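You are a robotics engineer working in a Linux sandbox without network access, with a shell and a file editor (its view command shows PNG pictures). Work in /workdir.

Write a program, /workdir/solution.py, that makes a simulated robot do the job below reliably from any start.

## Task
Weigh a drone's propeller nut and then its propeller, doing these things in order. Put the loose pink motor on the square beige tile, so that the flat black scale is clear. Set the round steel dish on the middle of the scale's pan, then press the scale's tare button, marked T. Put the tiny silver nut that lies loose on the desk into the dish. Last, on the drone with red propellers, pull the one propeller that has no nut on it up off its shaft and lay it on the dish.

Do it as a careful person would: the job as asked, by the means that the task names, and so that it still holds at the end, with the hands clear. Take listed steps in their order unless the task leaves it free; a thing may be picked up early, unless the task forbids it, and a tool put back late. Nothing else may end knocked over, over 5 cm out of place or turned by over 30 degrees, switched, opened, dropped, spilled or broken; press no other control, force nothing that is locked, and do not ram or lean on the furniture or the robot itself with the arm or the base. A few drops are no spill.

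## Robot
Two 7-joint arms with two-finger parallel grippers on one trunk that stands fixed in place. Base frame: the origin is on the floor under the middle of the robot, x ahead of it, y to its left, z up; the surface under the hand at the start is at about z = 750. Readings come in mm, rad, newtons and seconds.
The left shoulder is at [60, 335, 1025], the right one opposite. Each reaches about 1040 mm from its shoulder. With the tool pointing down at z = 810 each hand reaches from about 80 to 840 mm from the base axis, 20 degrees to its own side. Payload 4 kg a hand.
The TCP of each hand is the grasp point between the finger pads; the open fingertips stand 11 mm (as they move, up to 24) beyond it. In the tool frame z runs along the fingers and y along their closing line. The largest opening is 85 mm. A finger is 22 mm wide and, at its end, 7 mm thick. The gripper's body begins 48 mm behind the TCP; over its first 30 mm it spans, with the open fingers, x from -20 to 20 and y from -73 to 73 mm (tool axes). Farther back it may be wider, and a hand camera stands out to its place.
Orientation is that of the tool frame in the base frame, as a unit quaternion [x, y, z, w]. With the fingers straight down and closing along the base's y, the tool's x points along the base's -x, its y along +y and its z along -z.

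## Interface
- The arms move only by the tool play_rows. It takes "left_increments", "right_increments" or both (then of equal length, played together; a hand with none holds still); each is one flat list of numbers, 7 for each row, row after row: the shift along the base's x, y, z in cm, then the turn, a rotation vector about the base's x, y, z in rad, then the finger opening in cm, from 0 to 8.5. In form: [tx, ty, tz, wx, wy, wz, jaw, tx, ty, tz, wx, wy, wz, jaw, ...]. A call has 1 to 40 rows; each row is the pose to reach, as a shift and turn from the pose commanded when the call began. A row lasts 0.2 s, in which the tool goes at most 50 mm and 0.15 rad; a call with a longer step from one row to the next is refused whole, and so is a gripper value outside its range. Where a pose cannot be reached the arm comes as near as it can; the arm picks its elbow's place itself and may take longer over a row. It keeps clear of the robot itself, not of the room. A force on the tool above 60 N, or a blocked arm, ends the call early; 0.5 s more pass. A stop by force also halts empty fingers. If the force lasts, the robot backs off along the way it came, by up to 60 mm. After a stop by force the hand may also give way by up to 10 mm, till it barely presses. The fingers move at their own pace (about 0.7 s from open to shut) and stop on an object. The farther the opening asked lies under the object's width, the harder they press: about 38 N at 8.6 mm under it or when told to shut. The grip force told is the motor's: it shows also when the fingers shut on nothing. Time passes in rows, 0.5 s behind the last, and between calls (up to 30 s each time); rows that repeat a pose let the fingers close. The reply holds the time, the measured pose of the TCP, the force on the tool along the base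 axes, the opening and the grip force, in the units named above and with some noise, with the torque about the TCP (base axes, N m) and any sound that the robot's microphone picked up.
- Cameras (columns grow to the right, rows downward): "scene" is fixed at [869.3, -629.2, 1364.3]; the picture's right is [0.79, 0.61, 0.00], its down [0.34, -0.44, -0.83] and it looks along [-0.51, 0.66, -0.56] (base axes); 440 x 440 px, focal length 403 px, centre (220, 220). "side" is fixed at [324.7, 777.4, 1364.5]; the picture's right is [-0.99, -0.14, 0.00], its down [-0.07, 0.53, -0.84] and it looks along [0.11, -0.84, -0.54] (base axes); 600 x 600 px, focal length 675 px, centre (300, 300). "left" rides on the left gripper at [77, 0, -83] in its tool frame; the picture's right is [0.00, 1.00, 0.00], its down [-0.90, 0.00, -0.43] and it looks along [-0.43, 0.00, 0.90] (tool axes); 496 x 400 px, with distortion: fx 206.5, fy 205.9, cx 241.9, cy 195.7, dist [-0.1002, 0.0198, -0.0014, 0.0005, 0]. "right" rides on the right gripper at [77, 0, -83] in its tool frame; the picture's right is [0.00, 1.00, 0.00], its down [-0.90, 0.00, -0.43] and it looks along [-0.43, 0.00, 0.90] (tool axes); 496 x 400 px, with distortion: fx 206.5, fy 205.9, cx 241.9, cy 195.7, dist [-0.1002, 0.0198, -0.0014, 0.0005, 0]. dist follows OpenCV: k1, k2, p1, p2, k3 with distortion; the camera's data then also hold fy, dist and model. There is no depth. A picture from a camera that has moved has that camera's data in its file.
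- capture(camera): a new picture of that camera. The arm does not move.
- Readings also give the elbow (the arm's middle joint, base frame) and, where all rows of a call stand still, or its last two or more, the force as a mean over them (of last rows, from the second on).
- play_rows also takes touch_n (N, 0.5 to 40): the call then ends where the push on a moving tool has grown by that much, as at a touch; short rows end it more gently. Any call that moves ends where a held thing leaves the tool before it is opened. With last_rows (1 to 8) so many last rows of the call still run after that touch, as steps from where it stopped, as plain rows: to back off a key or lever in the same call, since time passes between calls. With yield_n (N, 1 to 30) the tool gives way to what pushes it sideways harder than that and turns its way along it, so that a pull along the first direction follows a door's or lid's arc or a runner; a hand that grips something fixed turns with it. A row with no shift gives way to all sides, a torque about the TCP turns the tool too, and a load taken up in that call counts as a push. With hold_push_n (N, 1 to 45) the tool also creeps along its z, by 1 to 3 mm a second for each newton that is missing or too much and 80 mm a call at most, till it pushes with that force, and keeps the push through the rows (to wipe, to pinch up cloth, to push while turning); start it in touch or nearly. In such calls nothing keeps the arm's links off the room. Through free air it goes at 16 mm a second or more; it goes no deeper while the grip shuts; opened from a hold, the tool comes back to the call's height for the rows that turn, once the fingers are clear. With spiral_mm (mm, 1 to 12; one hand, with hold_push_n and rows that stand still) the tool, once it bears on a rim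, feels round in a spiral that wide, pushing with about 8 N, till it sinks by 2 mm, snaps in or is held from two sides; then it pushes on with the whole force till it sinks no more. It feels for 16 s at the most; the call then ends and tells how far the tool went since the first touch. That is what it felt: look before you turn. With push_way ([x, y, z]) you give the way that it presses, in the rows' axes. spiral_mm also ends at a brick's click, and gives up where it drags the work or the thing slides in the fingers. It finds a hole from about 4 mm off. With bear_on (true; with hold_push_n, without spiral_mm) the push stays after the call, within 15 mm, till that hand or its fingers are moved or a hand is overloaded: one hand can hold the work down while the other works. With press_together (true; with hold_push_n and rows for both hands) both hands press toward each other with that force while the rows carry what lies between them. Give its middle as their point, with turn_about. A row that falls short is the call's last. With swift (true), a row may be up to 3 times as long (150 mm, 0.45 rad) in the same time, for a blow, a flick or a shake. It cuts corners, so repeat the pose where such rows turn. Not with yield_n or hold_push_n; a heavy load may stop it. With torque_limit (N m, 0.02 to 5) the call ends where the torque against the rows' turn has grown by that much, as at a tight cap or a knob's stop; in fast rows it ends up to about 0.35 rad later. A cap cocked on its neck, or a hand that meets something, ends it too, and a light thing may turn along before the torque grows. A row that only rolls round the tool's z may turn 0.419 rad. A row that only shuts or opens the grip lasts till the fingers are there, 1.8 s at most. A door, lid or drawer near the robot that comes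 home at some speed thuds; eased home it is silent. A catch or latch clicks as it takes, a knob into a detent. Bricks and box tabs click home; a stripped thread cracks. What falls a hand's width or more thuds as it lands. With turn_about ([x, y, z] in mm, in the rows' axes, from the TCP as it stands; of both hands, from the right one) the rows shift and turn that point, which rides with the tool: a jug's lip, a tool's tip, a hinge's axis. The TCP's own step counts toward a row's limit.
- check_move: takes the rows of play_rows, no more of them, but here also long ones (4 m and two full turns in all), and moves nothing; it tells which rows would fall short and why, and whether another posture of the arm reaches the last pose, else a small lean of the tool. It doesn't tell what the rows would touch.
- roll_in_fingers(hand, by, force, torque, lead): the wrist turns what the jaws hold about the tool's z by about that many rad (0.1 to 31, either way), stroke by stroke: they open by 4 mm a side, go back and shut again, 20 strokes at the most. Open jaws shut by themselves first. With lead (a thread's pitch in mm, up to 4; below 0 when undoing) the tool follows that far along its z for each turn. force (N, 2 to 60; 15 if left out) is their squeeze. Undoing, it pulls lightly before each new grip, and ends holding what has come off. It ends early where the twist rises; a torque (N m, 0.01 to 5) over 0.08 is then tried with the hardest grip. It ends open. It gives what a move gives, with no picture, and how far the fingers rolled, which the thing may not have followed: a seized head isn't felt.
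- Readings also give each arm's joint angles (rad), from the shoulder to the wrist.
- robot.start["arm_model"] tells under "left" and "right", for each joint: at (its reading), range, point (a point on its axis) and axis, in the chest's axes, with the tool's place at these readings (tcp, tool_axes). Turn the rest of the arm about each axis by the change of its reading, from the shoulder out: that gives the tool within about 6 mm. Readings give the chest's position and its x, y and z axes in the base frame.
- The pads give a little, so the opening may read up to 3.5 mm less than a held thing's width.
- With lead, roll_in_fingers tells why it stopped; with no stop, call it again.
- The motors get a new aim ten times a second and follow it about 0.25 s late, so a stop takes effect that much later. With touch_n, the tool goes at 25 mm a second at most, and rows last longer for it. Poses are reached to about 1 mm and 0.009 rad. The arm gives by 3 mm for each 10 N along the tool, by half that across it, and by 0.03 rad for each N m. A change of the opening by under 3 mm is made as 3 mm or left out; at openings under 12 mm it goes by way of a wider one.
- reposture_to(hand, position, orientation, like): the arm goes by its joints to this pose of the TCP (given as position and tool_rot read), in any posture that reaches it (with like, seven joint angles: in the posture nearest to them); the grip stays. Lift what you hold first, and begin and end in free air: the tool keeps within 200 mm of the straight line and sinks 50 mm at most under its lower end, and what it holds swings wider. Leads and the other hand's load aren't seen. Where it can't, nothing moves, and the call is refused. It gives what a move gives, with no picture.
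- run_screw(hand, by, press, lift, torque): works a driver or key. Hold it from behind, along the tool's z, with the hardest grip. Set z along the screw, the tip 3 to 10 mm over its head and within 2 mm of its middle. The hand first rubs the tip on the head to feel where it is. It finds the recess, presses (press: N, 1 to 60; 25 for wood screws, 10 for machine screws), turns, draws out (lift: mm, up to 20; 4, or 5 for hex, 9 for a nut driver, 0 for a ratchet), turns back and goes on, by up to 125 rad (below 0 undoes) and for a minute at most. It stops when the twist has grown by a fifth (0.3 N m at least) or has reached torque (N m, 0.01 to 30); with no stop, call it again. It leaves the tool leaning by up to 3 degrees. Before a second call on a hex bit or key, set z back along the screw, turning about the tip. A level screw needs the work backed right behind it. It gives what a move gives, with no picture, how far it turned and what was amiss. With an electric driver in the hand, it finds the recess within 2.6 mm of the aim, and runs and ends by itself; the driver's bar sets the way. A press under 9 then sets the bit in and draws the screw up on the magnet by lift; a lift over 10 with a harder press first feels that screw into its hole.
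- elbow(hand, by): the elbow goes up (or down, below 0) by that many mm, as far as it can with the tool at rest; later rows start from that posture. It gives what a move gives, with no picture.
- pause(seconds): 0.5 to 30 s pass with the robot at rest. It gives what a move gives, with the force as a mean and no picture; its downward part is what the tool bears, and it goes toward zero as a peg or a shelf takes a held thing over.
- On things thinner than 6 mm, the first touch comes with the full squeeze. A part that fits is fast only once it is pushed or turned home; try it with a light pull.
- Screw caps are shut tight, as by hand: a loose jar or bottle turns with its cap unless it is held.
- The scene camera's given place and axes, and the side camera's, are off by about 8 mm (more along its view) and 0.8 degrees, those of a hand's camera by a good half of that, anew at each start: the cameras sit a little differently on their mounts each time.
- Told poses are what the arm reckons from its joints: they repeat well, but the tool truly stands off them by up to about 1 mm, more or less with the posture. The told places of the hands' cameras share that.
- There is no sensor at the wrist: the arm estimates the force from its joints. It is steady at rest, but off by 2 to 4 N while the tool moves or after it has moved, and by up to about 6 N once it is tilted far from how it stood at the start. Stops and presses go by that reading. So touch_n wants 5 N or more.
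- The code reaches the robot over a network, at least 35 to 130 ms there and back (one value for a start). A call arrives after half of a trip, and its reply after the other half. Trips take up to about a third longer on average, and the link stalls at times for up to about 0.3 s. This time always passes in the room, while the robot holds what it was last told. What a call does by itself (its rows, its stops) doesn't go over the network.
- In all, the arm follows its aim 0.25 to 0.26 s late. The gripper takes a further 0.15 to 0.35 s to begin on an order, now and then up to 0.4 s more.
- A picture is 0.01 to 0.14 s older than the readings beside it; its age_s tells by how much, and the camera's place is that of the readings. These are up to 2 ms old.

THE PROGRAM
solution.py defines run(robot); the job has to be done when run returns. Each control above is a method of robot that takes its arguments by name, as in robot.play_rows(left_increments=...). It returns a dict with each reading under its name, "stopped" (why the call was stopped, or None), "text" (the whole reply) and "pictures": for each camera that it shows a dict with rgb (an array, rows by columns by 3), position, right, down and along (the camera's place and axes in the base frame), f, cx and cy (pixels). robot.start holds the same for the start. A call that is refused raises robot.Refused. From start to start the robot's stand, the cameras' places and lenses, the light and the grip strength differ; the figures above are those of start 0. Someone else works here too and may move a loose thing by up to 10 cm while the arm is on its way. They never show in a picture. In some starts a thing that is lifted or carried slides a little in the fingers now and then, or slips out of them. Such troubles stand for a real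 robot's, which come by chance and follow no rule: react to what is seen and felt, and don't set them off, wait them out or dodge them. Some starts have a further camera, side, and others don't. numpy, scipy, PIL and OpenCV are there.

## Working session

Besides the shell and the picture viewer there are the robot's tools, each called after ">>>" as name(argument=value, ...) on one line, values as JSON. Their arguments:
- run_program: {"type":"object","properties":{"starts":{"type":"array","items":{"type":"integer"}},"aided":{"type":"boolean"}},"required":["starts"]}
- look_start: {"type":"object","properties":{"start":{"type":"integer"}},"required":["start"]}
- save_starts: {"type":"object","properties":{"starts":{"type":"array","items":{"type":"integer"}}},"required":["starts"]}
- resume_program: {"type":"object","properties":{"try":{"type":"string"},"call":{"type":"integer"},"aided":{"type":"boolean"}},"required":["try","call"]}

Start 0 reads:
time_s: 0.0
left_position: [420.7, 185.6, 1081.5]
left_tool_rot: [0.0, 1.0, 0.0, 0.0]
left_wrist_force: [0.0, 0.0, 0.0]
left_torque: [0.0, 0.0, 0.0]
left_grip_width: 85.1
left_finger_force: 0.0
left_joint angles: [-0.033, 0.223, -0.522, 1.522, 0.112, 1.426, 2.648]
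left_elbow: [150.2, 338.8, 1435.9]
right_position: [410.8, -206.3, 1078.3]
right_tool_rot: [-0.001, 1.0, 0.001, 0.001]
right_wrist_force: [0.0, 0.0, 0.0]
right_torque: [0.0, 0.0, 0.0]
right_grip_width: 85.1
right_finger_force: 0.1
right_joint angles: [-0.565, 0.372, -1.267, 1.567, 0.356, 1.463, 2.424]
right_elbow: [178.9, -416.9, 1419.0]
chest position: [-0.1, -0.1, 1024.7]
chest axes: [[1.0, -0.0002, 0.0], [0.0002, 1.0, 0.0], [0.0, 0.0, 1.0]]
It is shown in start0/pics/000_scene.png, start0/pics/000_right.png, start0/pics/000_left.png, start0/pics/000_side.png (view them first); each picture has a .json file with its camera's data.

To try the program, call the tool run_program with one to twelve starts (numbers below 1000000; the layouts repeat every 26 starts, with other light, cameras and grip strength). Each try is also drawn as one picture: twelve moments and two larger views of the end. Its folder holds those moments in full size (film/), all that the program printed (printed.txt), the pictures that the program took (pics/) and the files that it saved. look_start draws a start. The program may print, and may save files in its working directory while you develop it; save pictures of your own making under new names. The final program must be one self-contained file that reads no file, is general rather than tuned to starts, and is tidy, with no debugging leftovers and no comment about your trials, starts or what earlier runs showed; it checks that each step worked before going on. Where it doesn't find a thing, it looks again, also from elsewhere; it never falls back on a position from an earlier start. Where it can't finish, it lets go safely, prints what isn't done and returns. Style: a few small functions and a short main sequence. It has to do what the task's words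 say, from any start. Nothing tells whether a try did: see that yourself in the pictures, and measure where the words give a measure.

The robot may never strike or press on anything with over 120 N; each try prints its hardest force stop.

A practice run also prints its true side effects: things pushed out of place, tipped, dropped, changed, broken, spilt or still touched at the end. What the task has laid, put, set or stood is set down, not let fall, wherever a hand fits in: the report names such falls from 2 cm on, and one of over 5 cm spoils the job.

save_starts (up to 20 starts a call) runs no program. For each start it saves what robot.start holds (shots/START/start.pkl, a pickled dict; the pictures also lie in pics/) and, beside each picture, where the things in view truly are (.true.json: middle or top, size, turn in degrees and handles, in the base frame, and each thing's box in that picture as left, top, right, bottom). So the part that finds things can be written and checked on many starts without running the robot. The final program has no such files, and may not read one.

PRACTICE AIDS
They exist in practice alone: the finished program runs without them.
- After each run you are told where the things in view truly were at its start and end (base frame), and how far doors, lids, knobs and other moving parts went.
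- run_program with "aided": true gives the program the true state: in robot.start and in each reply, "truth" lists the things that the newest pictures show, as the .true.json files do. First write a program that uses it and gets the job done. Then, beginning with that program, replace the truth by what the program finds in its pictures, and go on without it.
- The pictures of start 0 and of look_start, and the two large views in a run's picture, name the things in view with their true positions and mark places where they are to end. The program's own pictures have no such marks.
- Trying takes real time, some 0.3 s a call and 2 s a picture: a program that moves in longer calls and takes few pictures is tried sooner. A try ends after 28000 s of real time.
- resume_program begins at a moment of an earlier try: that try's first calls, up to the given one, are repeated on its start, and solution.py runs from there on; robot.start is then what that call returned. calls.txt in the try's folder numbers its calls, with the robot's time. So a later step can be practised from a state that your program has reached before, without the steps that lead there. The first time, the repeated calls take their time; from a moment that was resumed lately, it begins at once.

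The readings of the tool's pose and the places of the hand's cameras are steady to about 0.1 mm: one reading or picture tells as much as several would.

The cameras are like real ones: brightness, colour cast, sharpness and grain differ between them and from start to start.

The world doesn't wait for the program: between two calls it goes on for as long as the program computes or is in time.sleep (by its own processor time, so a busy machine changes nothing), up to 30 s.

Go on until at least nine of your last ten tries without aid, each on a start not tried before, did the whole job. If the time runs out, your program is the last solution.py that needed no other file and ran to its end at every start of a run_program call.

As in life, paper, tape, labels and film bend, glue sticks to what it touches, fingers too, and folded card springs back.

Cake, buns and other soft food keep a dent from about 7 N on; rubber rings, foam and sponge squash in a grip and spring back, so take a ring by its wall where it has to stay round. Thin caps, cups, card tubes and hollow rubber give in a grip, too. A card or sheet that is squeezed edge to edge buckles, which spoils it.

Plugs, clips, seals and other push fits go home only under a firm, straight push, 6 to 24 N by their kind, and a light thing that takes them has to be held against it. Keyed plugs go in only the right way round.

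```bash
cd /workdir; ls -laR . | head -50; cat start0/pics/*.json; nproc; python3 -c "import cv2, scipy, numpy; print(cv2.__version__, scipy.__version__, numpy.__version__)"; pip list 2>/dev/null
```

```text
.:
total 16
drwxr-xr-x  4 agent agent 4096 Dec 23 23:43 .
drwxr-xr-x 22 root  root  4096 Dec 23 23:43 ..
drwxr-xr-x  2 agent agent 4096 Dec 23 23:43 pics
drwxr-xr-x  3 agent agent 4096 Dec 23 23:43 start0

./pics:
total 8
drwxr-xr-x 2 agent agent 4096 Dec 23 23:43 .
drwxr-xr-x 4 agent agent 4096 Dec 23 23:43 ..

./start0:
total 12
drwxr-xr-x 3 agent agent 4096 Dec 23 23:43 .
drwxr-xr-x 4 agent agent 4096 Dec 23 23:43 ..
drwxr-xr-x 2 agent agent 4096 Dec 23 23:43 pics

./start0/pics:
total 1568
drwxr-xr-x 2 agent agent   4096 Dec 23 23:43 .
drwxr-xr-x 3 agent agent   4096 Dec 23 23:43 ..
-rw-r--r-- 1 agent agent    271 Jan  1  1970 000_left.json
-rw-r--r-- 1 agent agent 309032 Jan  1  1970 000_left.png
-rw-r--r-- 1 agent agent    272 Jan  1  1970 000_right.json
-rw-r--r-- 1 agent agent 343894 Jan  1  1970 000_right.png
-rw-r--r-- 1 agent agent    194 Jan  1  1970 000_scene.json
-rw-r--r-- 1 agent agent 362226 Jan  1  1970 000_scene.png
-rw-r--r-- 1 agent agent    197 Jan  1  1970 000_side.json
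-rw-r--r-- 1 agent agent 560581 Jan  1  1970 000_side.png
{"position": [343.6, 187.4, 1165.0], "right": [-0.0004, 1.0, 0.0002], "down": [0.9026, 0.0003, 0.4305], "along": [0.4305, 0.0004, -0.9026], "f": 206.5, "cx": 241.9, "cy": 195.7, "fy": 205.9, "dist": [-0.1002, 0.0198, -0.0014, 0.0005, 0], "model": "radial", "age_s": 0.05}{"position": [335.4, -206.9, 1160.3], "right": [-0.0022, 1.0, 0.0019], "down": [0.9018, 0.0012, 0.4322], "along": [0.4322, 0.0027, -0.9018], "f": 206.5, "cx": 241.9, "cy": 195.7, "fy": 205.9, "dist": [-0.1002, 0.0198, -0.0014, 0.0005, 0], "model": "radial", "age_s": 0.03}{"position": [869.3, -629.2, 1364.3], "right": [0.7905, 0.6124, 0.0], "down": [0.3417, -0.4411, -0.8298], "along": [-0.5082, 0.656, -0.558], "f": 402.9, "cx": 220.0, "cy": 220.0, "age_s": 0.063}{"position": [324.7, 777.4, 1364.5], "right": [-0.9908, -0.1353, 0.0], "down": [-0.0727, 0.5328, -0.8431], "along": [0.1141, -0.8354, -0.5377], "f": 675.0, "cx": 300.0, "cy": 300.0, "age_s": 0.064}2
4.12.0 1.16.1 2.3.5
```

View /workdir/start0/pics/000_scene.png

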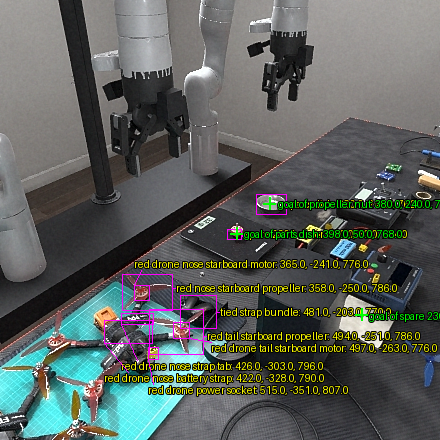

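View /workdir/start0/pics/000_side.png

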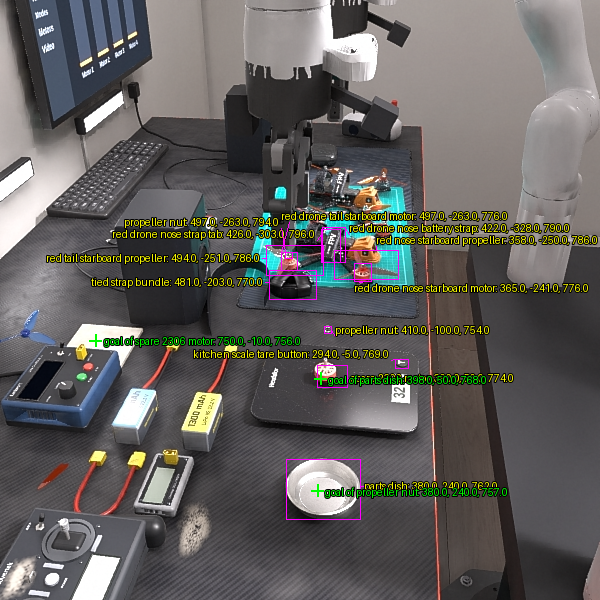

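View /workdir/start0/pics/000_left.png

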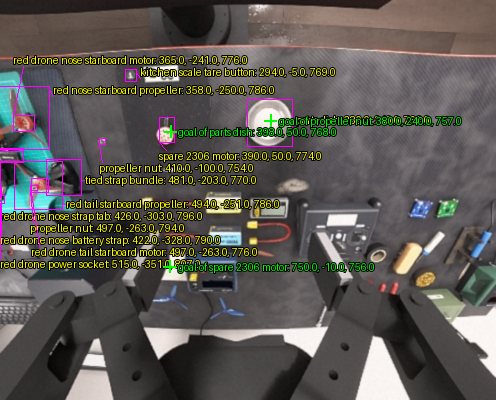

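View /workdir/start0/pics/000_right.png

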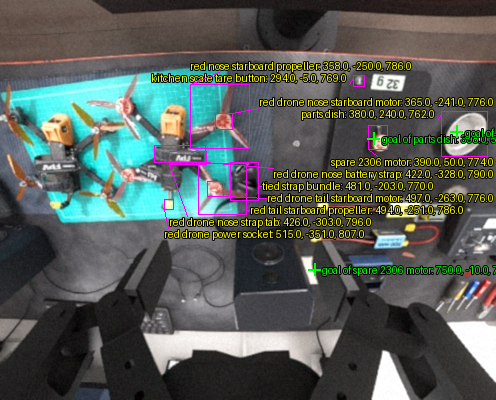

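>>> save_starts(starts=[0,1,2,3,4,5,6,7,8,9,10,11,12,13,14,15,16,17,18,19])

```text
shots/0: start.pkl, pics/000_scene.true.json, pics/000_right.true.json, pics/000_left.true.json, pics/000_side.true.json
shots/1: start.pkl, pics/000_scene.true.json, pics/000_right.true.json, pics/000_left.true.json, pics/000_side.true.json
shots/2: start.pkl, pics/000_scene.true.json, pics/000_right.true.json, pics/000_left.true.json, pics/000_side.true.json
shots/3: start.pkl, pics/000_scene.true.json, pics/000_right.true.json, pics/000_left.true.json, pics/000_side.true.json
shots/4: start.pkl, pics/000_scene.true.json, pics/000_right.true.json, pics/000_left.true.json, pics/000_side.true.json
shots/5: start.pkl, pics/000_scene.true.json, pics/000_right.true.json, pics/000_left.true.json, pics/000_side.true.json
shots/6: start.pkl, pics/000_scene.true.json, pics/000_right.true.json, pics/000_left.true.json, pics/000_side.true.json
shots/7: start.pkl, pics/000_scene.true.json, pics/000_right.true.json, pics/000_left.true.json, pics/000_side.true.json
shots/8: start.pkl, pics/000_scene.true.json, pics/000_right.true.json, pics/000_left.true.json, pics/000_side.true.json
shots/9: start.pkl, pics/000_scene.true.json, pics/000_right.true.json, pics/000_left.true.json, pics/000_side.true.json
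shots/10: start.pkl, pics/000_scene.true.json, pics/000_right.true.json, pics/000_left.true.json, pics/000_side.true.json
shots/11: start.pkl, pics/000_scene.true.json, pics/000_right.true.json, pics/000_left.true.json, pics/000_side.true.json
shots/12: start.pkl, pics/000_scene.true.json, pics/000_right.true.json, pics/000_left.true.json, pics/000_side.true.json
shots/13: start.pkl, pics/000_scene.true.json, pics/000_right.true.json, pics/000_left.true.json, pics/000_side.true.json
shots/14: start.pkl, pics/000_scene.true.json, pics/000_right.true.json, pics/000_left.true.json, pics/000_side.true.json
shots/15: start.pkl, pics/000_scene.true.json, pics/000_right.true.json, pics/000_left.true.json, pics/000_side.true.json
shots/16: start.pkl, pics/000_scene.true.json, pics/000_right.true.json, pics/000_left.true.json, pics/000_side.true.json
shots/17: start.pkl, pics/000_scene.true.json, pics/000_right.true.json, pics/000_left.true.json, pics/000_side.true.json
shots/18: start.pkl, pics/000_scene.true.json, pics/000_right.true.json, pics/000_left.true.json, pics/000_side.true.json
shots/19: start.pkl, pics/000_scene.true.json, pics/000_right.true.json, pics/000_left.true.json, pics/000_side.true.json
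```

```bash
cd /workdir; ls shots/0/pics; for c in scene right left side; do echo; echo $c; cat shots/0/pics/000_$c.true.json; done; python3 -c "
import pickle
s=pickle.load(open('shots/0/start.pkl','rb'))
for k,v in s.items():
    if k=='pictures':
        for c,p in v.items(): print(c,{a:(b if a!='rgb' else b.shape) for a,b in p.items()})
    else: print(k,':',v)
"
```

```text
000_left.json
000_left.png
000_left.true.json
000_right.json
000_right.png
000_right.true.json
000_scene.json
000_scene.png
000_scene.true.json
000_side.json
000_side.png
000_side.true.json

scene
{"time_s": 0.0, "things": [{"name": "spare 2306 motor", "centre": [390.0, 50.0, 774.0], "size": [22.0, 39.0, 12.0], "yaw": -90.0, "tilt": 0, "foot_top_z": [768.0, 780.0], "box": [227, 229, 241, 239]}, {"name": "ceramic charging tile", "top": [750.0, -10.0, 756.0], "size": [100.0, 100.0], "yaw": -90.0}, {"name": "parts dish", "centre": [380.0, 240.0, 762.0], "size": [84.0, 82.0, 24.0], "yaw": -90.0, "tilt": 0, "foot_top_z": [750.0, 774.0], "box": [256, 194, 286, 214]}, {"name": "kitchen scale pan", "top": [398.0, 50.0, 768.0], "size": [146.0, 140.0], "yaw": -90.0}, {"name": "kitchen scale tare button", "centre": [294.0, -5.0, 769.0], "handles": [[294.0, -5.0, 771.0]], "moves": "slides", "axis": [0.0, 0.0, -1.0], "now": -0.0, "shut_open": [0.0, 2.0]}, {"name": "propeller nut", "centre": [410.0, -100.0, 754.0], "size": [8.0, 10.0, 7.0], "yaw": -90.0, "tilt": 0, "foot_top_z": [750.0, 757.0]}, {"name": "nut dish", "top": [380.0, 240.0, 757.0], "size": [49.0, 49.0], "yaw": -90.0}, {"name": "red drone nose starboard motor", "centre": [365.0, -241.0, 776.0], "moves": "turns", "axis": [0.0, 0.0, 1.0], "pivot": [365.0, -241.0, 755.0], "now": 0.0, "shut_open": [0.0, 360.0], "box": [134, 285, 149, 300]}, {"name":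 "red nose starboard propeller", "centre": [358.0, -250.0, 786.0], "size": [107.0, 109.0, 8.0], "yaw": -90.0, "tilt": 0, "foot_top_z": [782.0, 790.0], "box": [122, 274, 172, 310]}, {"name": "red drone nose strap tab", "centre": [426.0, -303.0, 796.0], "handles": [[421.0, -335.0, 811.0]], "moves": "turns", "axis": [-0.99, 0.16, 0.0], "pivot": [430.0, -280.0, 776.0], "now": -0.0, "shut_open": [0.0, 70.0], "box": [121, 313, 153, 324]}, {"name": "propeller nut", "centre": [497.0, -263.0, 794.0], "size": [8.0, 10.0, 7.0], "yaw": -90.0, "tilt": 0, "foot_top_z": [790.0, 797.0]}, {"name": "red tail starboard propeller", "centre": [494.0, -251.0, 786.0], "size": [103.0, 111.0, 8.0], "yaw": -90.0, "tilt": 0, "foot_top_z": [782.0, 790.0], "box": [149, 309, 203, 354]}, {"name": "red drone nose battery strap", "centre": [422.0, -328.0, 790.0], "moves": "slides", "axis": [0.99, -0.16, 0.0], "now": -0.0, "shut_open": [-3.0, 3.0], "box": [104, 320, 152, 343]}, {"name": "tied strap bundle", "centre": [481.0, -203.0, 770.0], "size": [52.0, 82.0, 32.0], "yaw": -88.0, "tilt": 3, "foot_top_z": [753.0, 788.0], "box": [180, 295, 216, 328]}, {"name": "red drone tail starboard motor", "centre": [497.0, -263.0, 776.0], "moves": "turns", "axis": [0.0, 0.0, 1.0], "pivot": [497.0, -263.0, 755.0], "now": -0.3, "shut_open": [0.0, 360.0], "box": [173, 322, 189, 338]}, {"name": "red drone power socket", "centre": [515.0, -351.0, 807.0], "moves": "turns", "axis": [-0.99, 0.16, 0.0], "pivot": [515.0, -353.0, 796.0], "now": 8.0, "shut_open": [-15.0, 45.0], "box": [148, 347, 158, 359]}]}
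right
{"time_s": 0.0, "things": [{"name": "spare 2306 motor", "centre": [390.0, 50.0, 774.0], "size": [22.0, 39.0, 12.0], "yaw": -90.0, "tilt": 0, "foot_top_z": [768.0, 780.0], "box": [368, 125, 387, 149]}, {"name": "ceramic charging tile", "top": [750.0, -10.0, 756.0], "size": [100.0, 100.0], "yaw": -90.0}, {"name": "parts dish", "centre": [380.0, 240.0, 762.0], "size": [84.0, 82.0, 24.0], "yaw": -90.0, "tilt": 0, "foot_top_z": [750.0, 774.0], "box": [441, 111, 487, 156]}, {"name": "kitchen scale pan", "top": [398.0, 50.0, 768.0], "size": [146.0, 140.0], "yaw": -90.0}, {"name": "kitchen scale tare button", "centre": [294.0, -5.0, 769.0], "handles": [[294.0, -5.0, 771.0]], "moves": "slides", "axis": [0.0, 0.0, -1.0], "now": -0.0, "shut_open": [0.0, 2.0], "box": [353, 75, 364, 86]}, {"name": "propeller nut", "centre": [410.0, -100.0, 754.0], "size": [8.0, 10.0, 7.0], "yaw": -90.0, "tilt": 0, "foot_top_z": [750.0, 757.0]}, {"name": "nut dish", "top": [380.0, 240.0, 757.0], "size": [49.0, 49.0], "yaw": -90.0}, {"name": "red drone nose starboard motor", "centre": [365.0, -241.0, 776.0], "moves": "turns", "axis": [0.0, 0.0, 1.0], "pivot": [365.0, -241.0, 755.0], "now": 0.0, "shut_open": [0.0, 360.0], "box": [215, 113, 232, 129]}, {"name": "red nose starboard propeller", "centre": [358.0, -250.0, 786.0], "size": [107.0, 109.0, 8.0], "yaw": -90.0, "tilt": 0, "foot_top_z": [782.0, 790.0], "box": [190, 84, 249, 148]}, {"name": "red drone nose strap tab", "centre": [426.0, -303.0, 796.0], "handles": [[421.0, -335.0, 811.0]], "moves": "turns", "axis": [-0.99, 0.16, 0.0], "pivot": [430.0, -280.0, 776.0], "now": -0.0, "shut_open": [0.0, 70.0], "box": [169, 151, 206, 164]}, {"name": "propeller nut", "centre": [497.0, -263.0, 794.0], "size": [8.0, 10.0, 7.0], "yaw": -90.0, "tilt": 0, "foot_top_z":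 [790.0, 797.0]}, {"name": "red tail starboard propeller", "centre": [494.0, -251.0, 786.0], "size": [103.0, 111.0, 8.0], "yaw": -90.0, "tilt": 0, "foot_top_z": [782.0, 790.0], "box": [198, 163, 246, 214]}, {"name": "red drone nose battery strap", "centre": [422.0, -328.0, 790.0], "moves": "slides", "axis": [0.99, -0.16, 0.0], "now": -0.0, "shut_open": [-3.0, 3.0], "box": [154, 145, 205, 162]}, {"name": "tied strap bundle", "centre": [481.0, -203.0, 770.0], "size": [52.0, 82.0, 32.0], "yaw": -88.0, "tilt": 3, "foot_top_z": [753.0, 788.0], "box": [230, 162, 258, 200]}, {"name": "red drone tail starboard motor", "centre": [497.0, -263.0, 776.0], "moves": "turns", "axis": [0.0, 0.0, 1.0], "pivot": [497.0, -263.0, 755.0], "now": -0.3, "shut_open": [0.0, 360.0], "box": [207, 181, 223, 196]}, {"name": "red drone power socket", "centre": [515.0, -351.0, 807.0], "moves": "turns", "axis": [-0.99, 0.16, 0.0], "pivot": [515.0, -353.0, 796.0], "now": 8.0, "shut_open": [-15.0, 45.0], "box": [164, 199, 173, 209]}]}
left
{"time_s": 0.0, "things": [{"name": "spare 2306 motor", "centre": [390.0, 50.0, 774.0], "size": [22.0, 39.0, 12.0], "yaw": -90.0, "tilt": 0, "foot_top_z": [768.0, 780.0], "box": [159, 117, 174, 142]}, {"name": "ceramic charging tile", "top": [750.0, -10.0, 756.0], "size": [100.0, 100.0], "yaw": -90.0}, {"name": "parts dish", "centre": [380.0, 240.0, 762.0], "size": [84.0, 82.0, 24.0], "yaw": -90.0, "tilt": 0, "foot_top_z": [750.0, 774.0], "box": [247, 99, 292, 146]}, {"name": "kitchen scale pan", "top": [398.0, 50.0, 768.0], "size": [146.0, 140.0], "yaw": -90.0}, {"name": "kitchen scale tare button", "centre": [294.0, -5.0, 769.0], "handles": [[294.0, -5.0, 771.0]], "moves": "slides", "axis": [0.0, 0.0, -1.0], "now": -0.0, "shut_open": [0.0, 2.0], "box": [125, 69, 136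, 81]}, {"name": "propeller nut", "centre": [410.0, -100.0, 754.0], "size": [8.0, 10.0, 7.0], "yaw": -90.0, "tilt": 0, "foot_top_z": [750.0, 757.0], "box": [99, 138, 105, 144]}, {"name": "nut dish", "top": [380.0, 240.0, 757.0], "size": [49.0, 49.0], "yaw": -90.0}, {"name": "red drone nose starboard motor", "centre": [365.0, -241.0, 776.0], "moves": "turns", "axis": [0.0, 0.0, 1.0], "pivot": [365.0, -241.0, 755.0], "now": 0.0, "shut_open": [0.0, 360.0], "box": [13, 115, 34, 131]}, {"name": "red nose starboard propeller", "centre": [358.0, -250.0, 786.0], "size": [107.0, 109.0, 8.0], "yaw": -90.0, "tilt": 0, "foot_top_z": [782.0, 790.0], "box": [-7, 86, 49, 149]}, {"name": "red drone nose strap tab", "centre": [426.0, -303.0, 796.0], "handles": [[421.0, -335.0, 811.0]], "moves": "turns", "axis": [-0.99, 0.16, 0.0], "pivot": [430.0, -280.0, 776.0], "now": -0.0, "shut_open": [0.0, 70.0], "box": [-21, 151, 23, 162]}, {"name": "propeller nut", "centre": [497.0, -263.0, 794.0], "size": [8.0, 10.0, 7.0], "yaw": -90.0, "tilt": 0, "foot_top_z": [790.0, 797.0], "box": [30, 185, 37, 190]}, {"name": "red tail starboard propeller", "centre": [494.0, -251.0, 786.0], "size": [103.0, 111.0, 8.0], "yaw": -90.0, "tilt": 0, "foot_top_z": [782.0, 790.0], "box": [14, 161, 62, 209]}, {"name": "red drone nose battery strap", "centre": [422.0, -328.0, 790.0], "moves": "slides", "axis": [0.99, -0.16, 0.0], "now": -0.0, "shut_open": [-3.0, 3.0], "box": [-21, 148, 23, 161]}, {"name": "tied strap bundle", "centre": [481.0, -203.0, 770.0], "size": [52.0, 82.0, 32.0], "yaw": -88.0, "tilt": 3, "foot_top_z": [753.0, 788.0], "box": [46, 159, 81, 195]}, {"name": "red drone tail starboard motor", "centre": [497.0, -263.0, 776.0], "moves": "turns", "axis": [0.0, 0.0, 1.0], "pivot": [497.0, -263.0, 755.0],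 "now": -0.3, "shut_open": [0.0, 360.0], "box": [31, 178, 48, 192]}, {"name": "red drone power socket", "centre": [515.0, -351.0, 807.0], "moves": "turns", "axis": [-0.99, 0.16, 0.0], "pivot": [515.0, -353.0, 796.0], "now": 8.0, "shut_open": [-15.0, 45.0], "box": [-14, 195, 4, 203]}]}
side
{"time_s": 0.0, "things": [{"name": "spare 2306 motor", "centre": [390.0, 50.0, 774.0], "size": [22.0, 39.0, 12.0], "yaw": -90.0, "tilt": 0, "foot_top_z": [768.0, 780.0], "box": [317, 365, 347, 387]}, {"name": "ceramic charging tile", "top": [750.0, -10.0, 756.0], "size": [100.0, 100.0], "yaw": -90.0}, {"name": "parts dish", "centre": [380.0, 240.0, 762.0], "size": [84.0, 82.0, 24.0], "yaw": -90.0, "tilt": 0, "foot_top_z": [750.0, 774.0], "box": [286, 459, 360, 519]}, {"name": "kitchen scale pan", "top": [398.0, 50.0, 768.0], "size": [146.0, 140.0], "yaw": -90.0}, {"name": "kitchen scale tare button", "centre": [294.0, -5.0, 769.0], "handles": [[294.0, -5.0, 771.0]], "moves": "slides", "axis": [0.0, 0.0, -1.0], "now": -0.0, "shut_open": [0.0, 2.0], "box": [395, 359, 408, 368]}, {"name": "propeller nut", "centre": [410.0, -100.0, 754.0], "size": [8.0, 10.0, 7.0], "yaw": -90.0, "tilt": 0, "foot_top_z": [750.0, 757.0], "box": [324, 326, 331, 333]}, {"name": "nut dish", "top": [380.0, 240.0, 757.0], "size": [49.0, 49.0], "yaw": -90.0}, {"name": "red drone nose starboard motor", "centre": [365.0, -241.0, 776.0], "moves": "turns", "axis": [0.0, 0.0, 1.0], "pivot": [365.0, -241.0, 755.0], "now": 0.0, "shut_open": [0.0, 360.0], "box": [354, 263, 371, 281]}, {"name": "red nose starboard propeller", "centre": [358.0, -250.0, 786.0], "size": [107.0, 109.0, 8.0], "yaw": -90.0, "tilt": 0, "foot_top_z": [782.0, 790.0], "box": [334, 250, 398, 279]}, {"name": "red drone nose strap tab", "centre": [426.0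, -303.0, 796.0], "handles": [[421.0, -335.0, 811.0]], "moves": "turns", "axis": [-0.99, 0.16, 0.0], "pivot": [430.0, -280.0, 776.0], "now": -0.0, "shut_open": [0.0, 70.0], "box": [321, 229, 340, 262]}, {"name": "propeller nut", "centre": [497.0, -263.0, 794.0], "size": [8.0, 10.0, 7.0], "yaw": -90.0, "tilt": 0, "foot_top_z": [790.0, 797.0], "box": [285, 252, 292, 258]}, {"name": "red tail starboard propeller", "centre": [494.0, -251.0, 786.0], "size": [103.0, 111.0, 8.0], "yaw": -90.0, "tilt": 0, "foot_top_z": [782.0, 790.0], "box": [266, 245, 323, 275]}, {"name": "red drone nose battery strap", "centre": [422.0, -328.0, 790.0], "moves": "slides", "axis": [0.99, -0.16, 0.0], "now": -0.0, "shut_open": [-3.0, 3.0], "box": [322, 227, 345, 262]}, {"name": "tied strap bundle", "centre": [481.0, -203.0, 770.0], "size": [52.0, 82.0, 32.0], "yaw": -88.0, "tilt": 3, "foot_top_z": [753.0, 788.0], "box": [269, 270, 316, 299]}, {"name": "red drone tail starboard motor", "centre": [497.0, -263.0, 776.0], "moves": "turns", "axis": [0.0, 0.0, 1.0], "pivot": [497.0, -263.0, 755.0], "now": -0.3, "shut_open": [0.0, 360.0], "box": [281, 252, 297, 270]}, {"name": "red drone power socket", "centre": [515.0, -351.0, 807.0], "moves": "turns", "axis": [-0.99, 0.16, 0.0], "pivot": [515.0, -353.0, 796.0], "now": 8.0, "shut_open": [-15.0, 45.0]}]}stopped : None
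text : time_s: 0.0
left_position: [420.7, 185.6, 1081.5]
left_tool_rot: [0.0, 1.0, 0.0, 0.0]
left_wrist_force: [0.0, 0.0, 0.0]
left_torque: [0.0, 0.0, 0.0]
left_grip_width: 85.1
left_finger_force: 0.0
left_joint angles: [-0.033, 0.223, -0.522, 1.522, 0.112, 1.426, 2.648]
left_elbow: [150.2, 338.8, 1435.9]
right_position: [410.8, -206.3, 1078.3]
right_tool_rot: [-0.001, 1.0, 0.001, 0.001]
right_wrist_force: [0.0, 0.0, 0.0]
right_torque: [0.0, 0.0, 0.0]
right_grip_width: 85.1
right_finger_force: 0.1
right_joint angles: [-0.565, 0.372, -1.267, 1.567, 0.356, 1.463, 2.424]
right_elbow: [178.9, -416.9, 1419.0]
chest position: [-0.1, -0.1, 1024.7]
chest axes: [[1.0, -0.0002, 0.0], [0.0002, 1.0, 0.0], [0.0, 0.0, 1.0]]
time_s : 0.0
left_position : [420.7, 185.6, 1081.5]
left_tool_rot : [0.0, 1.0, 0.0, 0.0]
left_wrist_force : [0.0, 0.0, 0.0]
left_torque : [0.0, 0.0, 0.0]
left_grip_width : 85.1
left_finger_force : 0.0
left_joint angles : [-0.033, 0.223, -0.522, 1.522, 0.112, 1.426, 2.648]
left_elbow : [150.2, 338.8, 1435.9]
right_position : [410.8, -206.3, 1078.3]
right_tool_rot : [-0.001, 1.0, 0.001, 0.001]
right_wrist_force : [0.0, 0.0, 0.0]
right_torque : [0.0, 0.0, 0.0]
right_grip_width : 85.1
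right_finger_force : 0.1
right_joint angles : [-0.565, 0.372, -1.267, 1.567, 0.356, 1.463, 2.424]
right_elbow : [178.9, -416.9, 1419.0]
chest position : [-0.1, -0.1, 1024.7]
chest axes : [[1.0, -0.0002, 0.0], [0.0002, 1.0, 0.0], [0.0, 0.0, 1.0]]
scene {'position': array([ 869.3, -629.2, 1364.3]), 'right': array([0.7905, 0.6124, 0.    ]), 'down': array([ 0.3417, -0.4411, -0.8298]), 'along': array([-0.5082,  0.656 , -0.558 ]), 'f': 402.9, 'cx': 220.0, 'cy': 220.0, 'age_s': 0.063, 'rgb': (440, 440, 3)}
right {'position': array([ 335.4, -206.9, 1160.3]), 'right': array([-0.0022,  1.    ,  0.0019]), 'down': array([0.9018, 0.0012, 0.4322]), 'along': array([ 0.4322,  0.0027, -0.9018]), 'f': 206.5, 'cx': 241.9, 'cy': 195.7, 'fy': 205.9, 'dist': array([-0.1002,  0.0198, -0.0014,  0.0005,  0.    ]), 'model': 'radial', 'age_s': 0.03, 'rgb': (400, 496, 3)}
left {'position': array([ 343.6,  187.4, 1165. ]), 'right': array([-4.e-04,  1.e+00,  2.e-04]), 'down': array([9.026e-01, 3.000e-04, 4.305e-01]), 'along': array([ 4.305e-01,  4.000e-04, -9.026e-01]), 'f': 206.5, 'cx': 241.9, 'cy': 195.7, 'fy': 205.9, 'dist': array([-0.1002,  0.0198, -0.0014,  0.0005,  0.    ]), 'model': 'radial', 'age_s': 0.05, 'rgb': (400, 496, 3)}
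side {'position': array([ 324.7,  777.4, 1364.5]), 'right': array([-0.9908, -0.1353,  0.    ]), 'down': array([-0.0727,  0.5328, -0.8431]), 'along': array([ 0.1141, -0.8354, -0.5377]), 'f': 675.0, 'cx': 300.0, 'cy': 300.0, 'age_s': 0.064, 'rgb': (600, 600, 3)}
arm_model : {'left': {'at': [-0.03403, 0.22393, -0.52255, 1.52175, 0.11153, 1.42558, 2.64819], 'range': [[-3.05433, 3.05433], [-2.19911, 2.19911], [-3.05433, 3.05433], [0.03491, 2.53073], [-3.05433, 3.05433], [-2.04204, 2.04204], [-3.05433, 3.05433]], 'point': [[60.0, 330.0, -128.4], [59.8, 335.4, 0.0], [106.3, 343.3, 205.1], [150.1, 339.3, 411.0], [328.8, 235.9, 381.5], [421.0, 186.0, 366.2], [420.8, 185.7, 198.8]], 'axis': [[0.0, 0.0, -1.0], [-0.034, 0.9994, 0.0], [0.222, 0.0075, 0.975], [0.4569, 0.8826, -0.1108], [0.8712, -0.4692, -0.1445], [0.474, 0.8805, -0.0008], [-0.0002, -0.0007, -1.0]], 'slides': [False, False, False, False, False, False, False], 'tcp': [420.8, 185.6, 56.7], 'tool_axes': [[-1.0, 0.0005, 0.0002], [0.0005, 1.0, -0.0007], [-0.0002, -0.0007, -1.0]]}, 'right': {'at': [-0.56618, 0.3721, -1.26659, 1.56765, 0.35675, 1.46259, 2.42391], 'range': [[-3.05433, 3.05433], [-2.19911, 2.19911], [-3.05433, 3.05433], [0.03491, 2.53073], [-3.05433, 3.05433], [-2.04204, 2.04204], [-3.05433, 3.05433]], 'point': [[60.0, -330.0, -128.4], [57.1, -334.5, 0.0], [118.3, -381.0, 196.0], [179.1, -417.3, 394.2], [331.3, -276.2, 374.3], [410.4, -206.7, 363.0], [410.6, -206.4, 195.6]], 'axis': [[0.0, 0.0, 1.0], [0.5364, 0.844, 0.0], [-0.3069, 0.195, -0.9315], [-0.5894, 0.7296, 0.3469], [-0.7482, -0.6549, 0.1061], [-0.6587, 0.7524, -0.0004], [-0.0018, -0.001, 1.0]], 'slides': [False, False, False, False, False, False, False], 'tcp': [410.8, -206.2, 53.5], 'tool_axes': [[-1.0, -0.0013, -0.0018], [-0.0013, 1.0, 0.001], [0.0018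, 0.001, -1.0]]}}
```

>>> save_starts(starts=[20,21,22,23,24,25,26,27,28,29])

```text
shots/20: start.pkl, pics/000_scene.true.json, pics/000_right.true.json, pics/000_left.true.json, pics/000_side.true.json
shots/21: start.pkl, pics/000_scene.true.json, pics/000_right.true.json, pics/000_left.true.json, pics/000_side.true.json
shots/22: start.pkl, pics/000_scene.true.json, pics/000_right.true.json, pics/000_left.true.json, pics/000_side.true.json
shots/23: start.pkl, pics/000_scene.true.json, pics/000_right.true.json, pics/000_left.true.json, pics/000_side.true.json
shots/24: start.pkl, pics/000_scene.true.json, pics/000_right.true.json, pics/000_left.true.json, pics/000_side.true.json
shots/25: start.pkl, pics/000_scene.true.json, pics/000_right.true.json, pics/000_left.true.json, pics/000_side.true.json
shots/26: start.pkl, pics/000_scene.true.json, pics/000_right.true.json, pics/000_left.true.json, pics/000_side.true.json
shots/27: start.pkl, pics/000_scene.true.json, pics/000_right.true.json, pics/000_left.true.json, pics/000_side.true.json
shots/28: start.pkl, pics/000_scene.true.json, pics/000_right.true.json, pics/000_left.true.json, pics/000_side.true.json
shots/29: start.pkl, pics/000_scene.true.json, pics/000_right.true.json, pics/000_left.true.json, pics/000_side.true.json
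```

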